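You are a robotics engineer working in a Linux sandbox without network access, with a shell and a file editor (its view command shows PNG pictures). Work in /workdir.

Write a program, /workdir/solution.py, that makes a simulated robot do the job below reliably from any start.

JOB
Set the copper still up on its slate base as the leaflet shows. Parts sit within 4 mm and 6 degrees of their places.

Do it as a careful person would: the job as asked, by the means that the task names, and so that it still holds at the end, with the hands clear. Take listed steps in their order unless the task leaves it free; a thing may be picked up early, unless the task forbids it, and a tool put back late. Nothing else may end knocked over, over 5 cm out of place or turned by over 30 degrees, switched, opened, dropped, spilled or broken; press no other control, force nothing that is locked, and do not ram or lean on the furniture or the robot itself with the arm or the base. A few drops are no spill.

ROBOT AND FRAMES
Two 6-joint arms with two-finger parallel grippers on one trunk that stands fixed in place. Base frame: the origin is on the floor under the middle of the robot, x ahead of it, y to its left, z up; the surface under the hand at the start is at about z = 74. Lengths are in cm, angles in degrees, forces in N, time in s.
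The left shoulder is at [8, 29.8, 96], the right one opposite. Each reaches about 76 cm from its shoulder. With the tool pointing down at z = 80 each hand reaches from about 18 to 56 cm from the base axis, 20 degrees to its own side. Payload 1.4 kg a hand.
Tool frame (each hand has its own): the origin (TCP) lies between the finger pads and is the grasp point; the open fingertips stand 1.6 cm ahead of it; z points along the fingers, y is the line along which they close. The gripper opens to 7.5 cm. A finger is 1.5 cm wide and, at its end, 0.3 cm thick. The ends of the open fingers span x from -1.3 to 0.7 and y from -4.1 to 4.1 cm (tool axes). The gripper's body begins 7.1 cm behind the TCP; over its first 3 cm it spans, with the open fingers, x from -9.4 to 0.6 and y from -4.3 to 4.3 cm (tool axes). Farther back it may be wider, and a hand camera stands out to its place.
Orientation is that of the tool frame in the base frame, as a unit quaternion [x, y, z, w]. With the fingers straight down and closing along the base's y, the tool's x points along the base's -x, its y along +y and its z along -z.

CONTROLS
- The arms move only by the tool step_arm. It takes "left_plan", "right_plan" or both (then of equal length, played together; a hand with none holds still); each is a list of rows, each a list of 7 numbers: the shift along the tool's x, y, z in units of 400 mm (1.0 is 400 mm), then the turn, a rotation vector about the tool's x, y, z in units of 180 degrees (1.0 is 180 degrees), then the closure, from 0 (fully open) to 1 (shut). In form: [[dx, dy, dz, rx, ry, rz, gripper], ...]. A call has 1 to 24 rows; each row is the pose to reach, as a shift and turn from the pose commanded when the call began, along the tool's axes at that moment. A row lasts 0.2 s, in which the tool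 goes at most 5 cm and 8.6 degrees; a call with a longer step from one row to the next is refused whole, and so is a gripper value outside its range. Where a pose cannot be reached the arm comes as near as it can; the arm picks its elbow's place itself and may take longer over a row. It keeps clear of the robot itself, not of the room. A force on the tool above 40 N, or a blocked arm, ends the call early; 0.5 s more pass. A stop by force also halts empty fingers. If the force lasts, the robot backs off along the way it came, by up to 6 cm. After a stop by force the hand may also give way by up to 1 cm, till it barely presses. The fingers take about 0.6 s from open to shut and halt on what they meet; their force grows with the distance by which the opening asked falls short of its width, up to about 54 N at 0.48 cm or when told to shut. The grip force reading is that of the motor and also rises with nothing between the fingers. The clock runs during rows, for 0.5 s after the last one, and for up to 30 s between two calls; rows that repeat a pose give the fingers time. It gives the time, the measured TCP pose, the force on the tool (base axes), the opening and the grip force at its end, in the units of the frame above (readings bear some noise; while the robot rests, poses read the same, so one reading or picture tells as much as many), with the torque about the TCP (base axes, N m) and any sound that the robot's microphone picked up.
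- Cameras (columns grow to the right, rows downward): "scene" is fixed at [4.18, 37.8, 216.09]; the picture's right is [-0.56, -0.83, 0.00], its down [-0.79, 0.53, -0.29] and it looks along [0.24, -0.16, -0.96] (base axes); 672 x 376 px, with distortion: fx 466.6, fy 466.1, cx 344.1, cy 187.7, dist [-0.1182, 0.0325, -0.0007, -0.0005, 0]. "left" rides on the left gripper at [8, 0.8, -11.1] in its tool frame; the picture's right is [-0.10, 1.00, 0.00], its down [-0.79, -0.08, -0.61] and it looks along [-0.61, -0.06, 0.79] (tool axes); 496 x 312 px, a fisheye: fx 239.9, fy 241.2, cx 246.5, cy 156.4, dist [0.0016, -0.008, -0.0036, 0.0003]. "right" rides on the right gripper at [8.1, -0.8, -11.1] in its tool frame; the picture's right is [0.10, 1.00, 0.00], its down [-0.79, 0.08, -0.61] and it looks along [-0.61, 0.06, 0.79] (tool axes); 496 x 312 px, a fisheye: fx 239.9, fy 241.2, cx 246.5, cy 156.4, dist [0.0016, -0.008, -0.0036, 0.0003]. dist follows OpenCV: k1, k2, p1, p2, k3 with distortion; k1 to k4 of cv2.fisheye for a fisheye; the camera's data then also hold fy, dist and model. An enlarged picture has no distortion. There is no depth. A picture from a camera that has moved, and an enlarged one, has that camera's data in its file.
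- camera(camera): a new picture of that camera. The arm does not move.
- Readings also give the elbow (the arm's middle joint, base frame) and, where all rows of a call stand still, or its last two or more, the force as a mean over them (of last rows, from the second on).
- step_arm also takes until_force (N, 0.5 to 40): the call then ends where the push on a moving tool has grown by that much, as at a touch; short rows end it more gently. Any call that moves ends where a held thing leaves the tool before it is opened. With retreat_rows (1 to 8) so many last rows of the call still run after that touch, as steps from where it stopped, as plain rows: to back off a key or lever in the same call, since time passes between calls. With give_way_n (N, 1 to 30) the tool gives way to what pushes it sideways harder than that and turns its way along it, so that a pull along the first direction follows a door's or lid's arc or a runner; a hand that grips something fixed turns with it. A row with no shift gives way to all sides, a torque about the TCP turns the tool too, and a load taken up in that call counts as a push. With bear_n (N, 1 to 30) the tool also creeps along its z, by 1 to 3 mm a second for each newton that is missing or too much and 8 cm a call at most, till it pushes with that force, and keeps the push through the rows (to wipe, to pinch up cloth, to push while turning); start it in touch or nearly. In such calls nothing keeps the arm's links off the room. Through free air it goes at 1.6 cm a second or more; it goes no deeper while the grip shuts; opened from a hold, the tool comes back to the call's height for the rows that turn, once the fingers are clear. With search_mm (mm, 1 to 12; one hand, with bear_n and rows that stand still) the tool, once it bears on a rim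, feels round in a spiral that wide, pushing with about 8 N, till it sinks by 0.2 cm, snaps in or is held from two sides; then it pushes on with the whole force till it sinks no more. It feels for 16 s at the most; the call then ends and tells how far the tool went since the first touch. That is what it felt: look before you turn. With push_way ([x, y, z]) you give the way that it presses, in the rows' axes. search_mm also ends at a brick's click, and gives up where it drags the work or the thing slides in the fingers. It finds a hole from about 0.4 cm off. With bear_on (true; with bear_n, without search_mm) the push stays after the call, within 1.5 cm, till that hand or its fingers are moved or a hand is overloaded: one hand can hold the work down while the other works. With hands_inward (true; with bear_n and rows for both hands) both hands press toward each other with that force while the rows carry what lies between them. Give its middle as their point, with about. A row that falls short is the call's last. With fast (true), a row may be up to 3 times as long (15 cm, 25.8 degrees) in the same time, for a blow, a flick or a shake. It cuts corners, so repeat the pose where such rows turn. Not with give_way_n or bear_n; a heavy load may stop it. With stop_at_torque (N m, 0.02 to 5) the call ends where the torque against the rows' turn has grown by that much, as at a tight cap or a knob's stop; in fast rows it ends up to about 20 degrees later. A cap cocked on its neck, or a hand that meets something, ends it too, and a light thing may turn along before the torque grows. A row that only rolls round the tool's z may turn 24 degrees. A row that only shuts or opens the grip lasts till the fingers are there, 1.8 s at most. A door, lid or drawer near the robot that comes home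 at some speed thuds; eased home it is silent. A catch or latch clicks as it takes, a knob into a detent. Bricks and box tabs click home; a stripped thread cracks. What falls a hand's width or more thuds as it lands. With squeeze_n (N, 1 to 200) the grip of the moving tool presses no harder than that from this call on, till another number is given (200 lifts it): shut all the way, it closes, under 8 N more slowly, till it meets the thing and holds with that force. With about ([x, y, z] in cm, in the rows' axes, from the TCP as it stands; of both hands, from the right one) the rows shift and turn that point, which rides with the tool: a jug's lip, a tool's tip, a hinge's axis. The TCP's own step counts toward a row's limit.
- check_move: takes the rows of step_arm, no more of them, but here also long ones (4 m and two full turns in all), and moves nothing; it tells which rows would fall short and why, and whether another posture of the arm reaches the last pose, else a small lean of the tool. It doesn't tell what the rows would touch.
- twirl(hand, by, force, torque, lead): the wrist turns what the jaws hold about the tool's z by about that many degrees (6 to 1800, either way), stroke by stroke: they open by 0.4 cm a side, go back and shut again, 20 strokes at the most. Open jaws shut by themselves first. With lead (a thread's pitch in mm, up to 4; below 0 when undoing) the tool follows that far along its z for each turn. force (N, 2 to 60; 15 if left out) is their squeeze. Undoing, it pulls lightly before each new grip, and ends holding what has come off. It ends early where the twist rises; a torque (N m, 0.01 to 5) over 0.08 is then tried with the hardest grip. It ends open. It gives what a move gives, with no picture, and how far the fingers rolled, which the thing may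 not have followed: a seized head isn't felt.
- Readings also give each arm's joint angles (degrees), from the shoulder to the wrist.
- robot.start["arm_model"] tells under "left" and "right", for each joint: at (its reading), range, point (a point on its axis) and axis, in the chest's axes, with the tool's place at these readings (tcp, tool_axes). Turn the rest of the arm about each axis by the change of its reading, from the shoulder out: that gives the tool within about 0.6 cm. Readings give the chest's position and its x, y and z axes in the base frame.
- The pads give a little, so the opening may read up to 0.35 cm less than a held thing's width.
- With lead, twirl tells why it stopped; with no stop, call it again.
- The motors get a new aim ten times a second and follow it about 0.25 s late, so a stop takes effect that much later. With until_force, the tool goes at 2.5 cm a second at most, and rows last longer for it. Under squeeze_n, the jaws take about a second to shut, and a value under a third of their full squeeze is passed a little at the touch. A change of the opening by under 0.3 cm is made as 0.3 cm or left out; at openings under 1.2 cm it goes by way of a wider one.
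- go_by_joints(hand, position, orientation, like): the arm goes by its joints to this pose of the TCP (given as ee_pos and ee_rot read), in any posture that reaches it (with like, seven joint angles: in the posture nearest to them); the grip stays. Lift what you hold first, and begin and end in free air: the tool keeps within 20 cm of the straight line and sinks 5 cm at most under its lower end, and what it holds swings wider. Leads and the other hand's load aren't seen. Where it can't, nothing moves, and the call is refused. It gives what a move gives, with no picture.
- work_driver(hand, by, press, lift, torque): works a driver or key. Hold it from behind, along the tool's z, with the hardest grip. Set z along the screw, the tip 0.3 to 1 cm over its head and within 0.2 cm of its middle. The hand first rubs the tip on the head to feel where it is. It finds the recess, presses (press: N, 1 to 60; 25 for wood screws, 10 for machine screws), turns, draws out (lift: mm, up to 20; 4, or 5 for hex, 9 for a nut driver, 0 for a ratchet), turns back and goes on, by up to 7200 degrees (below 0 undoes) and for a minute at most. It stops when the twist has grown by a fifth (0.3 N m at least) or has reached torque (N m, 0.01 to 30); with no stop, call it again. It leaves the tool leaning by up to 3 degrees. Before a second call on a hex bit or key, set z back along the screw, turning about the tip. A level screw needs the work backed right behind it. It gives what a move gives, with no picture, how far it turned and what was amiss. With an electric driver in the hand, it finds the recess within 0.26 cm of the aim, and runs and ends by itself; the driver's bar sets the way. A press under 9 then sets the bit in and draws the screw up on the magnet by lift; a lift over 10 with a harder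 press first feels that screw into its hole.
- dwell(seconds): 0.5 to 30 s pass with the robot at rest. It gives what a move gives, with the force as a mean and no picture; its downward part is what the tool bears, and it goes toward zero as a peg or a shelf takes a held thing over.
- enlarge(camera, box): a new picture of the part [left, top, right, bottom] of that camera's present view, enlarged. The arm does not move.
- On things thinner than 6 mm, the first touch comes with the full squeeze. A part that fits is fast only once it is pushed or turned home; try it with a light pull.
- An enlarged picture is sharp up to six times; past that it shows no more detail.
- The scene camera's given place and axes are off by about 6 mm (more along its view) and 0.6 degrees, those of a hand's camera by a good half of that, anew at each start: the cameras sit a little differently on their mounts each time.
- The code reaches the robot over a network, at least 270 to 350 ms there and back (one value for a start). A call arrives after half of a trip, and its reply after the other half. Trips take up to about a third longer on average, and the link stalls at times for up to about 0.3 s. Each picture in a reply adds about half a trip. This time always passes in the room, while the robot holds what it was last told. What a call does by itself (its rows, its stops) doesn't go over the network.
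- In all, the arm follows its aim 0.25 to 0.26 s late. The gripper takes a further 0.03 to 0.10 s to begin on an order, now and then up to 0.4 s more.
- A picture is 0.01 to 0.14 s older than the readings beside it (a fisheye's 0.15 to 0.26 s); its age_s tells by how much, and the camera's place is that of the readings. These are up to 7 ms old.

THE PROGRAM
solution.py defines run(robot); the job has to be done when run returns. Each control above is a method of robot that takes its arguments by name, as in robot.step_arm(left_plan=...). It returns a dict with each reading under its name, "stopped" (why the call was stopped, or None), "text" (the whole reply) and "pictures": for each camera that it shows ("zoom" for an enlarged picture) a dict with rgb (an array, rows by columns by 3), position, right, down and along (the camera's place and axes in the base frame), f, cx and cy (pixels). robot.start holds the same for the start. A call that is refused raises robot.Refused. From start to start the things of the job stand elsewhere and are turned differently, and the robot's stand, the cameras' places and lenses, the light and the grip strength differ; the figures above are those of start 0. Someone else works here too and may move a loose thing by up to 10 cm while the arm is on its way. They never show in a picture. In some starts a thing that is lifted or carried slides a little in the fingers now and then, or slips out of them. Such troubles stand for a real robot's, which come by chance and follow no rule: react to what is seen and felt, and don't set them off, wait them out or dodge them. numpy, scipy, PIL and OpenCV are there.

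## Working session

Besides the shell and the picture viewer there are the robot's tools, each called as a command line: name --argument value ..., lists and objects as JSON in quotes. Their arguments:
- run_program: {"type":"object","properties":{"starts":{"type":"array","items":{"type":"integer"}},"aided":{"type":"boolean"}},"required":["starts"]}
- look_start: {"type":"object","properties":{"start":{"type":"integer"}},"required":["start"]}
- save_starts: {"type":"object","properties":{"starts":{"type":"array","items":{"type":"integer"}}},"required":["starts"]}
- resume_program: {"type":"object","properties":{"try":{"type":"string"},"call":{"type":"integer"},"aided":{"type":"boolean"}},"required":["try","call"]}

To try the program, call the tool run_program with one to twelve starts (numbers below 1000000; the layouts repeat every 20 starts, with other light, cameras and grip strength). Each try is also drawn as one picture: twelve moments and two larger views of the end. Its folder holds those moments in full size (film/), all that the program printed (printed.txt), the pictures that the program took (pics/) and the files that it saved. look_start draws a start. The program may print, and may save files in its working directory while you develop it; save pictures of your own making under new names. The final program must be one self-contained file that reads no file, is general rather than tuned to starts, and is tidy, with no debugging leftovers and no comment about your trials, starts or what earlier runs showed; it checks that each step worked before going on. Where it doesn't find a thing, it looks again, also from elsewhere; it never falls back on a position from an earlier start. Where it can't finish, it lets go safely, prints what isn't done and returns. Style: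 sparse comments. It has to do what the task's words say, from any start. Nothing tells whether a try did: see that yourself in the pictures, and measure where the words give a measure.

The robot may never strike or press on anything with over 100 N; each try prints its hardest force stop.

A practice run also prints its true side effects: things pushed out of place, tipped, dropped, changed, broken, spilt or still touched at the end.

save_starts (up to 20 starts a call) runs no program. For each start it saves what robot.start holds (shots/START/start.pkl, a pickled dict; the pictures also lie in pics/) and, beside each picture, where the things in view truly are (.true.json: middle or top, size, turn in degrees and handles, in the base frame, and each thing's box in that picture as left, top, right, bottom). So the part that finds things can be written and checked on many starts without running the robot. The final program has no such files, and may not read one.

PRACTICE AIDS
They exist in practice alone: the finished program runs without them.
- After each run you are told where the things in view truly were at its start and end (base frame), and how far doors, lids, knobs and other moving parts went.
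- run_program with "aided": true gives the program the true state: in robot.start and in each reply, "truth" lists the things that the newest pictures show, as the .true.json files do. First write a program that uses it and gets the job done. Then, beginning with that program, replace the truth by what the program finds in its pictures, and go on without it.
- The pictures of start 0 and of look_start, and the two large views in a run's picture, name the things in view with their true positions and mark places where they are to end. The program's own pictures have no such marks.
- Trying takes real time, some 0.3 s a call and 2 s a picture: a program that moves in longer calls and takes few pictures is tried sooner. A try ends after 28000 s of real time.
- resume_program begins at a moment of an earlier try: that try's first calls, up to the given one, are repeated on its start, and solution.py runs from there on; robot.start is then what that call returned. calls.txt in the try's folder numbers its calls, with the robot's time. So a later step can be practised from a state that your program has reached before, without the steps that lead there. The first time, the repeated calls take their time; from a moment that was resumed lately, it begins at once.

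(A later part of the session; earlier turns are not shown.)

```bash
cd /workdir/src; cat a_kin.py b_solids.py
```

```text
"""Sets up the copper still: finds the parts by their outlines and seats each under camera guidance."""
from functools import cached_property, lru_cache

import cv2
import numpy as np
from scipy.spatial import ConvexHull
from scipy.spatial.transform import Rotation

cv2.setNumThreads(1)
rad = np.radians
norm = np.linalg.norm
UP = np.array([0.0, 0.0, 1.0])
TABLE = 74.0
HOOK = []  # dev
def note(*a): [h(*a) for h in HOOK]  # dev


# ---------------------------------------------------------------- poses (4 x 4, cm)

def unit(v):
    v = np.asarray(v, float)
    return v / np.maximum(norm(v, axis=-1, keepdims=True), 1e-12)


def shift(v):
    v = np.asarray(v, float)
    T = np.zeros(v.shape[:-1] + (4, 4)) + np.eye(4)
    T[..., :3, 3] = v
    return T


def turn(axis, angle):
    T = shift(np.zeros(np.shape(angle) + (3,)))
    j, k = (axis + 1) % 3, (axis + 2) % 3
    T[..., j, j] = T[..., k, k] = np.cos(angle)
    T[..., k, j] = np.sin(angle)
    T[..., j, k] = -np.sin(angle)
    return T


def pose(R, p):
    T = shift(p)
    T[..., :3, :3] = R
    return T


def inv(T):
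    R = np.swapaxes(T[..., :3, :3], -1, -2)
    return pose(R, -(R @ T[..., :3, 3:])[..., 0])


def apply(T, points):
    return np.asarray(points, float) @ np.swapaxes(T[..., :3, :3], -1, -2) + (T[..., None, :3, 3] if T.ndim > 2 else T[:3, 3])


def nudge(T, twist):
    """T turned about its own origin by twist[:3] and shifted by twist[3:], both in the outer axes."""
    twist = np.asarray(twist, float)
    return pose(Rotation.from_rotvec(twist[..., :3]).as_matrix() @ T[..., :3, :3], T[..., :3, 3] + twist[..., 3:])


def gap(A, B):
    """The twist that nudges A onto B."""
    R = B[..., :3, :3] @ np.swapaxes(A[..., :3, :3], -1, -2)
    return np.concatenate([Rotation.from_matrix(R).as_rotvec(), B[..., :3, 3] - A[..., :3, 3]], -1)


def angle(a, b):
    return np.degrees(np.arccos(np.clip((unit(a) * unit(b)).sum(-1), -1, 1)))


# ---------------------------------------------------------------- arm kinematics

SIDE = {"left": 1.0, "right": -1.0}
UPPER, FORE, FORE_UP, LINK = 26.4, np.hypot(24.5, 6.0), np.arctan2(6.0, 24.5), 7.4
WRIST = np.array([-4.4, 0.0, -16.63])
FLIP = np.diag([-1.0, 1.0, -1.0, 1.0])
Q_LO = rad([-140, -88, 14, -88, -88, -118])
Q_HI = rad([140, 118, 175, 88, 88, 118])


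def aim(heading, tilt):
    """The tool leaning by tilt from straight down toward heading, its fingers closing level."""
    return turn(2, heading) @ turn(1, -np.asarray(tilt, float)) @ FLIP


def links(side, q):
    """Shoulder, elbow and the two wrist joints, and the pitch of the link between these."""
    a, q2, q4, q5 = np.moveaxis(q, -1, 0)[:4]
    fore = q2 + q4 - np.pi / 2
    pitch = fore + q5 - np.pi / 2
    r = np.cumsum([2 + 0 * a, UPPER * np.sin(q2), FORE * np.cos(FORE_UP - fore), -LINK * np.sin(pitch)], 0)
    z = np.cumsum([96 + 0 * a, UPPER * np.cos(q2), FORE * np.sin(FORE_UP - fore), -LINK * np.cos(pitch)], 0)
    return np.stack([6 + r * np.cos(a), 30 * side + r * np.sin(a), z], -1), pitch


def fk(side, q):
    points, pitch = links(side, q)
    R = turn(2, q[..., 0]) @ turn(1, pitch) @ turn(0, q[..., 4]) @ turn(2, q[..., 5]) @ FLIP
    return shift(points[3]) @ R @ shift(-WRIST)


def ik(side, T):
    """Joints for a tool pose, and the stretch (cm) that is left in the arm."""
    w = T[..., :3, 3] + T[..., :3, :3] @ WRIST - [6, 30 * side, 96]
    a = np.arctan2(w[..., 1], w[..., 0])
    M = turn(2, -a) @ T @ FLIP
    pitch = np.arctan2(M[..., 0, 2], M[..., 2, 2])
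    r = np.hypot(w[..., 0], w[..., 1]) - 2 + LINK * np.sin(pitch)
    z = w[..., 2] + LINK * np.cos(pitch)
    d = np.hypot(r, z)
    bend = np.arccos(np.clip((d * d - UPPER ** 2 - FORE ** 2) / (2 * UPPER * FORE), -1, 1))
    q2 = np.arctan2(r, z) - np.arctan2(FORE * np.sin(bend), UPPER + FORE * np.cos(bend))
    q4 = bend + FORE_UP
    return np.stack([a, q2, q4, pitch - q2 - q4 + np.pi, -np.arcsin(np.clip(M[..., 1, 2], -1, 1)),
                     np.arctan2(M[..., 1, 0], M[..., 1, 1])], -1), UPPER + FORE - d
from a_kin import *  # dev


# ---------------------------------------------------------------- solids
# outline() lists points on the edges seen from an eye, each as place, tangent and outward direction.
# hits() tells which of the rays from P to P + D pass through the solid. skin() lists points on it.

def spread(lengths, step):
    """Even samples along several stretches: the index of each sample's stretch, and its fraction of it."""
    n = (np.asarray(lengths) / step + 0.6).astype(int)
    k = np.repeat(np.arange(len(n)), n)
    return k, (np.arange(len(k)) - (np.cumsum(n) - n)[k] + 0.5) / n[k]


class Lathe:
    """Turned about z; the closed profile of radii and heights runs anticlockwise."""

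    def __init__(self, *profile, at=(0, 0, 0)):
        self.at = np.array(at, float)
        self.p = np.reshape(profile, (-1, 2)).astype(float)
        self.d = np.roll(self.p, -1, 0) - self.p
        self.n = unit(self.d[:, ::-1] * [1, -1])
        self.n[np.abs(self.n[:, 0]) < 1e-4, 0] = 1e-4
        self.c = (self.n * self.p).sum(1)
        a = np.arange(16)[:, None] * np.pi / 8
        r, z = self.p.T
        self.corners = np.stack([r * np.cos(a), r * np.sin(a), z + 0 * a], -1).reshape(-1, 3) + self.at

    def outline(self, eye, step):
        eye = eye - self.at
        rho = max(np.hypot(*eye[:2]), 1e-6)
        k, t = spread(2 * np.pi * self.p[:, 0], step)
        a, p, m, n = 2 * np.pi * t, self.p[k], self.n[k - 1], self.n[k]
        sight = np.column_stack([rho * np.cos(a), eye[2] + 0 * a]) - p
        front = 1 * ((m * sight).sum(1) > 0) + ((n * sight).sum(1) > 0)
        keep = np.where(front == 1, m[:, 0] * n[:, 1] > m[:, 1] * n[:, 0], (front == 2) & ((m * n).sum(1) < 0.8))
        circles = np.column_stack([a, p, 0 * p, unit(m + n), 1 + 0 * a])[keep]
        cos = (self.c - self.n[:, 1] * eye[2]) / (self.n[:, 0] * rho)
        k, t = spread(norm(self.d, axis=1) * (np.abs(cos) < 1) * (self.n[:, 0] > 0), step)
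        sides = np.column_stack([np.arccos(cos[k].clip(-1, 1)), self.p[k] + t[:, None] * self.d[k], unit(self.d[k]), self.n[k], 0 * t])
        a, r, z, tr, tz, nr, nz, level = np.vstack([circles, sides, sides * ([-1] + 7 * [1])]).T
        a = a + np.arctan2(eye[1], eye[0])
        c, s = np.cos(a), np.sin(a)
        return np.column_stack([np.column_stack([r * c, r * s, z]) + self.at,
                                tr * c - level * s, tr * s + level * c, tz, nr * c, nr * s, nz])

    def hits(self, P, D):
        P = P - self.at
        nr, nz = self.n[:, :1], self.n[:, 1:]
        e, g = self.c[:, None] - nz * P[:, 2], nz * D[:, 2]
        pp, pd, dd = (P[:, :2] ** 2).sum(1), (P[:, :2] * D[:, :2]).sum(1), (D[:, :2] ** 2).sum(1)
        A, B, C = nr ** 2 * dd - g * g + 1e-14, nr ** 2 * pd + e * g, nr ** 2 * pp - e * e
        disc = B * B - A * C
        t = (-B + np.sqrt(np.maximum(disc, 0)) * np.array([1, -1])[:, None, None]) / A
        r = np.sqrt(np.maximum(pp + t * (2 * pd + t * dd), 0)) - self.p[:, :1]
        z = P[:, 2] + t * D[:, 2] - self.p[:, 1:]
        s = r * self.d[:, :1] + z * self.d[:, 1:]
        ok = (disc > 0) & (t > 0) & (t < 1) & (s >= 0) & (s <= (self.d ** 2).sum(1)[:, None])
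        return (ok & (np.abs(r * nr + z * nz) < 0.01)).any((0, 1))

    def skin(self, step):
        k, t = spread(norm(self.d, axis=1), step)
        p = np.vstack([self.p, self.p[k] + t[:, None] * self.d[k]])
        k, t = spread(2 * np.pi * p[:, 0], step)
        return np.column_stack([p[k, 0] * np.cos(2 * np.pi * t), p[k, 0] * np.sin(2 * np.pi * t), p[k, 1]]) + self.at


class Hull:
    """The convex solid around some corners."""

    def __init__(self, corners):
        self.corners = np.array(corners, float)
        hull = ConvexHull(self.corners)
        normals = hull.equations[:, :3]
        self.planes = np.unique(hull.equations.round(6), axis=0)
        self.a, self.b, self.m, self.n = np.swapaxes(
            [(*self.corners[np.delete(hull.simplices[i], k)], normals[i], normals[j])
             for i, near in enumerate(hull.neighbors) for k, j in enumerate(near)
             if i < j and normals[i] @ normals[j] < 0.999], 0, 1)

    def outline(self, eye, step):
        front = 1 * ((self.m * (eye - self.a)).sum(1) > 0) + ((self.n * (eye - self.a)).sum(1) > 0)
        keep = (front == 1) | ((front == 2) & ((self.m * self.n).sum(1) < 0.5))
        d = self.b - self.a
        k, t = spread(norm(d, axis=1) * keep, step)
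        return np.hstack([self.a[k] + t[:, None] * d[k], unit(d)[k], unit(self.m + self.n)[k]])

    def hits(self, P, D):
        rate = D @ self.planes[:, :3].T + 1e-12
        t = -(P @ self.planes[:, :3].T + self.planes[:, 3]) / rate
        return np.where(rate < 0, t, 0).max(1).clip(0) < np.where(rate > 0, t, 1).min(1).clip(None, 1)

    def skin(self, step):
        k, t = spread(norm(self.b - self.a, axis=1), step)
        return np.vstack([self.corners, self.a[k] + t[:, None] * (self.b - self.a)[k]])

    def distance(self, P):
        return (self.planes[:, :3].astype(np.float32) @ P.T + self.planes[:, 3:].astype(np.float32)).max(0)


class Tube:
    """A round tube along a polyline."""

    def __init__(self, points, radius):
        p = np.array(points, float).reshape(-1, 3)
        self.a, self.d, self.r = p[:-1], np.diff(p, axis=0), radius
        self.s = np.r_[0, np.cumsum(norm(self.d, axis=1))]
        self.corners = (p[:, None] + radius * np.vstack([np.eye(3), -np.eye(3)])).reshape(-1, 3)

    def outline(self, eye, step):
        s = spread(self.s[-1:], step)[1] * self.s[-1]
        k = np.searchsorted(self.s, s) - 1
        T = unit(self.d[k])
        P = self.a[k] + T * (s - self.s[k])[:, None]
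        out = unit(np.cross(T, eye - P))
        return np.vstack([np.hstack([P + self.r * o, T, o]) for o in (out, -out)])

    def hits(self, P, D):
        dd, aa, ad = (D * D).sum(1)[:, None], (self.d ** 2).sum(1), D @ self.d.T
        wd = (P * D).sum(1)[:, None] - D @ self.a.T
        wa = P @ self.d.T - (self.a * self.d).sum(1)
        ww = (P * P).sum(1)[:, None] - 2 * P @ self.a.T + (self.a ** 2).sum(1)
        s = ((wa * dd - wd * ad) / (aa * dd - ad * ad + 1e-9)).clip(0, 1)
        t = ((s * ad - wd) / dd).clip(0, 1)
        return (ww + t * t * dd + s * s * aa + 2 * (t * wd - s * wa - s * t * ad) < self.r ** 2).any(1)

    def skin(self, step):
        return np.vstack([self.outline(np.array(eye), step)[:, :3] for eye in ([0, 0, 99], [0, 99, 0], [0, 99, 99], [0, -99, 99])])


def box(x, y, z, yaw=0.0):
    return Hull(apply(turn(2, rad(yaw)), [[a, b, c] for a in x for b in y for c in z]))


def thinned(points, step):
    return points[np.unique((points / step).round(), axis=0, return_index=True)[1]]


class Shape:
    """Some solids that move as one."""

    def __init__(self, *solids):
        self.solids = solids
        self.corners = np.vstack([s.corners for s in solids])
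        self.low, self.high = self.corners.min(0), self.corners.max(0)
        self.middle = (self.low + self.high) / 2
        self.radius = norm(self.corners - self.middle, axis=1).max()

    @cached_property
    def skin(self):
        return thinned(np.vstack([s.skin(0.4) for s in self.solids]), 0.4)

    def hides(self, points, eye):
        points = points + 0.1 * unit(eye - points)
        D = eye - points
        t = (((self.middle - points) * D).sum(1) / (D * D).sum(1)).clip(0, 1)
        hidden = norm(points + t[:, None] * D - self.middle, axis=1) < self.radius
        if hidden.any():
            hidden[hidden] = np.any([s.hits(points[hidden], D[hidden]) for s in self.solids], 0)
        return hidden

    def outline(self, eye, step):
        rows = np.vstack([s.outline(eye, step) for s in self.solids])
        return rows[~self.hides(rows[:, :3] + 0.03 * rows[:, 6:], eye)]
```

```bash
cd /workdir/src; cat c_match.py d_parts.py
```

```text
from b_solids import *  # dev


# ---------------------------------------------------------------- matching shapes to pictures
# Poses here are in the camera's axes; blockers are (shape, pose) pairs that may stand in front.

OPPONENT = np.array([[0.33, 0.6, 0.3], [0.33, -0.6, 0.3], [0.33, 0.0, -0.6]], np.float32)


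def sample(image, at):
    at = np.asarray(at, np.float32)
    return cv2.remap(image, at.reshape(len(at), -1, 2), None, cv2.INTER_LINEAR).reshape(at.shape[:-1] + image.shape[2:])


def doubled(n):
    return np.column_stack([n[:, 0] ** 2 - n[:, 1] ** 2, 2 * n[:, 0] * n[:, 1]])


class Match:
    """A fitted pose, with how much of the outline the picture bears out and the normal equations there."""

    def __init__(self, T, score=0.0, count=0, H=None, b=None):
        self.T, self.score, self.count, self.H, self.b = T, score, count, H, b


class Picture:
    def __init__(self, shot):
        self.rgb = shot["rgb"].astype(np.float32)
        self.f, self.centre = shot["f"], np.array([shot["cx"], shot["cy"]])
        self.size = np.array(self.rgb.shape[1::-1])
        self.levels = {}

    def edges(self, level):
        """The squared gradient with its angle doubled, and the value that counts as a faint edge."""
        if level not in self.levels:
            tone = self.rgb @ OPPONENT
            for _ in range(level):
                tone = cv2.pyrDown(tone)
            tone = cv2.GaussianBlur(tone, (0, 0), 0.6 if level else 0.9)
            gx, gy = (cv2.Scharr(tone, cv2.CV_32F, *d, scale=1 / 32) for d in ((1, 0), (0, 1)))
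            field = np.dstack([(gx * gx - gy * gy).sum(2), 2 * (gx * gy).sum(2)])
            self.levels[level] = field, np.clip(8 * np.median(norm(field[::3, ::3], axis=2)), 2 + 2 * level, 12)
        return self.levels[level]

    def project(self, X):
        return X[..., :2] / np.maximum(X[..., 2:], 0.1) * self.f + self.centre

    def shows(self, X, blockers, border=3):
        u = self.project(X)
        ok = ((u > border) & (u < self.size - 1 - border)).all(1) & (X[:, 2] > 1)
        for shape, T in blockers:
            back = inv(T)
            ok[ok] = ~shape.hides(apply(back, X[ok]), back[:3, 3])
        return ok

    def scale(self, shape, T):
        return self.f / max(apply(T, shape.middle)[2], 5)

    def contour(self, shape, T, blockers, step):
        """The visible outline: pixels, their normals, and how a twist moves them along these."""
        rows = shape.outline(inv(T)[:3, 3], step / self.scale(shape, T))
        X, t = apply(T, rows[:, :3]), rows[:, 3:6] @ T[:3, :3].T
        ok = self.shows(X + 0.03 * rows[:, 6:] @ T[:3, :3].T, blockers)
        X, t = X[ok], t[ok]
        n = unit(t[:, :2] * X[:, 2:] - X[:, :2] * t[:, 2:])[:, ::-1] * [1, -1]
        g = np.column_stack([n, -(n * X[:, :2]).sum(1) / X[:, 2]]) * self.f / X[:, 2:]
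        return self.project(X), n, np.hstack([np.cross(X - T[:3, 3], g), g])

    def crossings(self, u, n, reach, level):
        """Offsets and strengths of the clearest edges along each normal."""
        field, faint = self.edges(level)
        s = np.arange(-int(reach / 2 ** level) - 2, int(reach / 2 ** level) + 3)
        at = u[:, None] / 2 ** level + s[:, None] * n[:, None]
        along = 1.5 * n[:, None, ::-1] * [1, -1]
        m = sum(sample(field, at + k * along) for k in (-1, 0, 1)) / 3
        m = np.sqrt(np.maximum((m * doubled(n)[:, None]).sum(2), 0))
        a, b, c = m[:, :-2], m[:, 1:-1], m[:, 2:]
        strength = ((b >= a) & (b > c)) * b * b / (b * b + faint)
        offset = (s[1:-1] + np.clip(0.5 * (a - c) / (a - 2 * b + c - 1e-6), -1, 1)) * 2 ** level
        best = np.argsort(-strength, 1)[:, :6]
        return np.take_along_axis(offset, best, 1), np.take_along_axis(strength, best, 1)

    def slide(self, u, n, spread_px, level, count):
        """The shifts at which an outline lies best on the picture's edges."""
        field, faint = self.edges(level)
        u, reach = u / 2 ** level, int(min(3 * spread_px, self.size[0]) / 2 ** level) + 2
        low = np.floor(u.min(0)).astype(int)
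        w, h = np.ceil(u.max(0)).astype(int) - low + 1
        template = np.zeros((h, w, 2), np.float32)
        np.add.at(template, tuple((np.round(u).astype(int) - low).T[::-1]), doubled(n) / len(u))
        crop = cv2.warpAffine(field, np.column_stack([np.eye(2), reach - low]), (int(w + 2 * reach), int(h + 2 * reach)))
        crop = cv2.GaussianBlur(crop / (norm(crop, axis=2, keepdims=True) + 3 * faint).astype(np.float32), (0, 0), 0.8)
        d = np.mgrid[-reach:reach + 1, -reach:reach + 1][::-1].transpose(1, 2, 0) * 2 ** level
        score = cv2.matchTemplate(crop, template, cv2.TM_CCORR) - 0.008 * ((d / spread_px) ** 2).sum(2)
        peaks = (score >= cv2.dilate(score, np.ones((5, 5)))) & (score >= score.max() - 0.25 * abs(score.max()))
        return d[peaks][np.argsort(-score[peaks])[:count]]

    def polish(self, shape, T, guess, stiffness, blockers, step, widths, level, starts):
        """Draws the outline onto the edges within ever narrower widths, from several starting twists."""
        u, n, J = self.contour(shape, T, blockers, step)
        if len(u) < 12:
            return Match(T)
        offset, strength = self.crossings(u, n, 2.5 * widths[0] + np.abs(J @ starts.T).max(), level)
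        off, x = gap(guess, T), starts.copy()
        worth = min(1, 40 / len(u))
        for width in widths:
            r = offset - (x @ J.T)[..., None]
            k = strength * np.exp(-0.5 * (r / width) ** 2)
            total = k.sum(2)
            w = total / (total + 0.15) * worth / width ** 2
            H = np.einsum("hn,ni,nj->hij", w, J, J, optimize=True)
            b = (w * (k * offset).sum(2) / (total + 1e-9)) @ J
            x = np.linalg.solve(H + stiffness, (b - stiffness @ off)[..., None])[..., 0]
        r = offset - (x @ J.T)[..., None]
        score = (strength * np.exp(-0.5 * (r / (1.3 * width)) ** 2)).max(2).mean(1)
        best = np.argmax(score - 0.004 * (((x + off) @ stiffness) * (x + off)).sum(1))
        return Match(nudge(T, x[best]), score[best], len(u) * step, H[best], b[best] - H[best] @ x[best])

    def fit(self, shape, guess, cov, blockers=(), tries=2):
        scale = self.scale(shape, guess)
        size = scale * shape.radius
        step = np.clip(min(size, 250) / 22, 2.5, 8)
        u, n, J = self.contour(shape, guess, blockers, step)
        if len(u) < 12:
            return Match(guess)
        stiffness = np.linalg.inv(cov + 1e-8 * np.eye(6))
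        doubt = np.sqrt(np.percentile(((J @ cov) * J).sum(1), 90))
        level = int(np.clip(np.log2(max(min(size / 22, doubt), 1)), 0, 3))
        middle = apply(guess, shape.middle)
        shifts = self.slide(u, n, doubt, level, tries) if doubt > 2 else [(0, 0)]
        ray = np.r_[0, 0, 0, unit(middle)]
        depths = np.linspace(-1, 1, 5)[:, None] * ray * min(1.5 * np.sqrt(ray @ cov @ ray), 0.1 * norm(middle))
        fine = np.hypot(0.6, 0.012 * scale)
        coarse = max(np.clip(doubt, 0, size / 25), 1.3 * fine)
        found = []
        for du, dv in shifts:
            m = Match(nudge(guess, [0, 0, 0, du / scale, dv / scale, 0]))
            for widths, lev, starts in ((np.geomspace(coarse, max(coarse / 2.5, fine), 7), max(level - 1, 0), depths),
                                        (np.geomspace(max(coarse / 2.5, 1.5 * fine), fine, 6), 0, np.zeros((1, 6)))):
                m = self.polish(shape, m.T, guess, stiffness, blockers, step, widths, lev, starts)
            found.append(m)
        return max(found, key=lambda m: m.score - 0.004 * gap(guess, m.T) @ stiffness @ gap(guess, m.T))
from c_match import *  # dev


# ---------------------------------------------------------------- the kit
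# Each part's origin is the middle of its foot.

def slab():
    return Hull(np.vstack([box((a - 13, 13 - a), (b - 6, 6 - b), (.15 + c, 1.8 - c)).corners for a, b, c in .13 * (1 - np.eye(3))]))


def ring(r, x):
    return Lathe(r, 1.8, 2.48, 1.8, 2.48, 2.35, 2.4, 2.5, r + .15, 2.5, r, 2.35, at=(x, 0, 0))


def tripod(h):
    return Shape(Lathe(2.72, 0, 2.96, 0, 2.96, .8, 2.59, .8, 2.59, .08),
                 Lathe(2.34, h - .9, 2.96, h - .9, 2.96, h, 2.49, h, 2.34, h - .15),
                 *[box((2.62, 2.92), (-.42, .42), (.8, h - .9), yaw) for yaw in (30, 150, 270)])


def knob(foot, z):
    return Lathe(0, foot, .25, foot, .25, z - 1.2, .54, z - 1.2, .65, z - 1.07, .65, z - .1, .54, z, 0, z)


def helix():
    t = np.linspace(0, 5, 91)
    r = 2.05 * np.minimum(1, np.minimum(t, 5 - t) / 0.34)
    return Tube(np.column_stack([r * np.cos(2 * np.pi * t), r * np.sin(2 * np.pi * t), 1.93 + 1.03 * t]), 0.29)


def hole(r, x):
    return Lathe(r, 1.9, r + .1, 1.9, r + .1, 1.91, r, 2, at=(x, 0, 0))


def board():
    """The leaflet in strips, so that its slope counts as an obstacle, and the dark panel printed on it."""
    lean = shift([0, -9.65, 0]) @ turn(0, rad(-28))
    strips = [box((-21, 21), (0, .02), z) for z in ((.2, 9.5), (9.5, 18.3), (18.3, 30))] + [box((4.5, 19.3), (-.02, 0), (1.35, 8.1))]
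    return Shape(*[Hull(apply(lean, s.corners)) for s in strips])


NECK = np.array([[-5.8, 0, 5.68], [-2.5, 0, 6.29], [2.85, 0, 5.53], [5.9, 0, 3.93], [6.5, 0, 2.9], [6.5, 0, 1.5]])

SHAPES = {
    "base": Shape(slab(), ring(1.88, -6.5), ring(1.68, 6.5)),
    "leaflet": board(),
    "rest": Shape(box((-8.49, 8.49), (-2.2, 2.2), (0, 1.38)), box((-7.89, -5.11), (-1.39, 1.39), (1.38, 4.7))),
    "block": Shape(box((-9.5, 9.5), (-2.8, 2.8), (0, 2)), hole(.56, -7), hole(.37, 0), hole(.32, 7.5)),
    "burner": Shape(Lathe(0, 0, 1.65, 0, 1.77, .12, 1.77, 1.96, 1.57, 2.16, .49, 2.53, .49, 3.03, .32, 3.03, .32, 3.5, 0, 3.6)),
    "bottle": Shape(Lathe(0, 0, 1.52, 0, 1.58, .06, 1.58, 3.47, 1.38, 4.07, .84, 4.45, .84, 5.44, .67, 5.44, .54, 5.27,
                          .54, 4.19, 0, 4.19)),
    "funnel": Shape(Lathe(.29, 0, .37, 0, .47, .12, .47, 1.08, .89, 1.08, .89, 1.38, 1.8, 2.46, 1.8, 3.28, 1.69, 3.28,
                          1.69, 2.48, .29, .87)),
    "low tripod": tripod(5.4),
    "tall tripod": tripod(9.8),
    "pot": Shape(Lathe(0, 0, 2.14, 0, 2.18, .69, 3.1, .69, 3.87, 1.42, 4.21, 2.48, 4.21, 2.95, 3.87, 4.06, 2.8, 5.18,
                       2.8, 6.37, 2.84, 6.37, 2.84, 6.57, 2.62, 6.57, 2.62, 5.18, 2.22, 5.18, 2.22, .98, 0, .98)),
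    "bucket": Shape(Lathe(0, 0, 2.16, 0, 2.2, .67, 2.78, .67, 2.78, 6.76, 2.83, 6.76, 2.83, 6.98, 2.62, 6.98, 2.62, .84, 0, .84)),
    "steam plate": Shape(Lathe(0, 0, 2.44, 0, 2.44, .25, 0, .25), knob(.25, 2.7)),
    "coil": Shape(Lathe(0, 0, .15, 0, .29, .25, .29, 1.61, 1.19, 1.61, 1.19, 1.78, 0, 1.78), helix(),
                  Lathe(0, 7, .29, 7, .84, 7.8, .84, 9.8, .71, 9.8, .56, 9.6, .56, 8.6, 0, 8.6)),
    "column": Shape(Lathe(2.22, 0, 2.37, 0, 2.55, .78, 2.79, .78, 2.79, 5.57, 2.83, 5.57, 2.83, 5.79, 2.62, 5.79,
                          2.62, 2.58, 2.22, 2.58)),
    "basket": Shape(Lathe(0, 0, 2.32, 0, 2.44, .19, 2.44, 2.19, 2.33, 2.19, 2.33, 1.88, 0, 1.88), knob(1.89, 4.52)),
    "dome": Shape(Lathe(0, 0, 2.38, 0, 2.6, .8, 2.86, .8, 2.95, 1.64, 2.95, 2.14, 2.61, 3.07, 1.82, 3.87, 1.14, 4.33,
                        .85, 4.63, .85, 5.8, .72, 5.8, .55, 5.54, .55, 4.5, 0, 4.5)),
    "pipe": Shape(Lathe(0, 3.3, .48, 3.3, .48, 4.3, .85, 4.3, .85, 4.8, .74, 4.8, .74, 7.2, .43, 7.2, .29, 7.08, .29, 6, 0, 6,
                        at=(-6.5, 0, 0)), Tube(NECK, 0.58),
                  Lathe(0, 0, .48, 0, .48, 1, .84, 1, .84, 1.5, 0, 1.5, at=(6.5, 0, 0))),
    "thermometer": Shape(Lathe(0, 0, .12, 0, .24, .19, .24, 1.39, 1.48, 1.39, 1.6, 1.5, 1.6, 2.59, 1.43, 2.7, 0, 2.7)),
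}

# Mean and spread of log(red / green), log(blue / green) and log(green), taken against the table's.
MATERIALS = {
    "table": (0, 0, -.05, .025, .035, .3),
    "slate": (-.07, .17, -.87, .05, .07, .25),
    "wood": (.18, -.2, -.3, .045, .06, .3),
    "copper": (.55, -.38, -.85, .2, .15, .5),
    "brass": (.2, -.63, -.45, .07, .17, .35),
    "blue": (-.2, .67, -.87, .15, .22, .4),
    "iron": (-.01, .04, -1.05, .04, .06, .28),
    "steel": (-.04, .13, -.33, .04, .06, .25),
    "white": (-.035, .125, .12, .035, .045, .22),
    "lavender": (.01, .35, -.85, .07, .15, .3),
}
MADE_OF = {
    "base": "slate iron", "leaflet": "white steel", "rest": "wood", "block": "wood", "burner": "brass", "bottle": "blue",
    "funnel": "steel slate", "low tripod": "iron slate", "tall tripod": "iron slate", "pot": "copper", "bucket": "copper",
    "steam plate": "copper brass", "coil": "copper brass", "column": "copper", "basket": "lavender steel iron brass",
    "dome": "copper", "pipe": "copper brass", "thermometer": "white",
}

# The turns (degrees) to try for things that don't look the same all round.
YAWS = {"base": range(0, 180, 10), "leaflet": range(-125, -54, 7), "rest": range(0, 360, 12), "block": range(0, 180, 12),
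        "pipe": range(0, 360, 10), "low tripod": range(0, 120, 12), "tall tripod": range(0, 120, 12), "coil": range(0, 360, 60)}

# Spots that are lighter than those opposite: the base's labels, and the wood across from the block's wide hole.
MARKS = {"base": [[x + d, y, 1.8] for x in (-6.5, 6.5) for d in np.linspace(-2, 2, 21) for y in (-4, -4.4, -4.8)],
         "block": [[6.8 + x, y, 2] for x in (-.2, 0, .2) for y in (-.25, 0, .25)]}

# In the leaflet's order: what a part sits on, where on that, how far it sinks in from the first touch,
# and how far above its seat it is free to move sideways.
STEPS = {
    "burner": ("base", (-6.5, 0, 1.8), 0.7, 0.7),
    "bottle": ("base", (6.5, 0, 1.8), 0.7, 0.7),
    "funnel": ("bottle", (0, 0, 4.37), 1.1, 1.1),
    "low tripod": ("base", (-6.5, 0, 1.8), 0.7, 3.6),
    "tall tripod": ("base", (6.5, 0, 1.8), 0.7, 7.8),
    "pot": ("low tripod", (0, 0, 4.7), 0.7, 0.7),
    "bucket": ("tall tripod", (0, 0, 9.1), 0.7, 0.7),
    "steam plate": ("pot", (0, 0, 5.18), 1.4, 1.4),
    "coil": ("bucket", (0, 0, -0.85), 1.7, 7.9),
    "column": ("pot", (0, 0, 5.8), 0.8, 2.1),
    "basket": ("column", (0, 0, 2.58), 3.2, 3.2),
    "dome": ("column", (0, 0, 5.0), 0.8, 1.3),
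    "pipe": ("dome", (0, 0, 4.8), 1.0, 1.0),
    "thermometer": ("pipe", (-6.5, 0, 5.8), 1.4, 1.4),
}

STEMS = {"funnel": 1.07, "coil": 1.61, "thermometer": 1.39}

# Heights at which a part can be pinched, each with its width there and a reluctance.
GRIPS = {
    "burner": [(2.1, 3.55, 0)],
    "bottle": [(2.9, 3.2, 0), (5.5, 1.7, 1)],
    "funnel": [(3.0, 3.6, 0)],
    "low tripod": [(5.1, 5.9, 0)],
    "tall tripod": [(9.5, 5.9, 0)],
    "pot": [(6.3, 5.7, 0)],
    "bucket": [(6.0, 5.6, 0)],
    "steam plate": [(2.3, 1.3, 0)],
    "coil": [(9.1, 1.7, 0)],
    "column": [(4.8, 5.6, 0)],
    "basket": [(4.2, 1.3, 0)],
    "dome": [(5.7, 1.7, 0), (2.1, 5.9, 2)],
    "pipe": [(6.3, 1.5, 1)],
    "thermometer": [(2.35, 3.2, 0), (2.8, 3.2, 1)],
}


# ---------------------------------------------------------------- the hand, in the tool's axes

OPEN = 7.5
PAD = np.array([-0.15, 0.0, 0.8])
FINGER_EDGE = np.array([[.63, 1.5, -3], [.6, .76, -1.15], [.61, .26, 1.56], [.53, 0, 1.6], [-.53, 0, 1.52], [-1.71, 0, .21], [-3.45, 0, -2.5]])
FINGERTIPS = Shape(*[Tube((FINGER_EDGE + [0, OPEN / 2, 0]) * [1, side, 1], 0.0) for side in (1, -1)])


@lru_cache(maxsize=None)
def hand(width, grow=0.0):
    """Two hulls for each finger, then the body and the motor."""
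    def blade(way, *rows):
        return Hull([[x + grow * np.sign(x), way * (width / 2 + y), z + grow]
                     for z, back, thick in rows for x in (back, .62) for y in (-grow, thick + grow)])
    kink = (-1.15, -2.6, .76)
    fingers = [blade(way, kink, *rows) for way in (1, -1)
               for rows in ([(1.58, -.53, .27), (.21, -1.71, .52)], [(-4.5, -4.8, 2.1), (-6.4, -4.8, 2.3)])]
    half = max(width / 2 + 2.4, 4.4)
    return Shape(*fingers, box((-9.4, .8), (-half, half), (-10, -6)), box((-7.4, -1.4), (-3, 3), (-19, -10)))


@lru_cache(maxsize=None)
def hand_hulls(side, width):
    lens = apply(shift([8.75, 0.8 * side, -12.05]) @ turn(1, rad(-37.6)), box(*[(-1.15, 1.15)] * 3).corners)
    return [*hand(width).solids, Hull([*lens, [-1, .5, -12], [-1, -.5, -12], [-1, 0, -13]])]


@lru_cache(maxsize=None)
def hand_points(side, width):
    hulls = hand_hulls(side, width)
    return np.vstack([thinned(np.vstack([s.skin(1.5) for s in hulls[:4]]), 0.5), thinned(np.vstack([s.skin(2.5) for s in hulls[4:]]), 1)])
```

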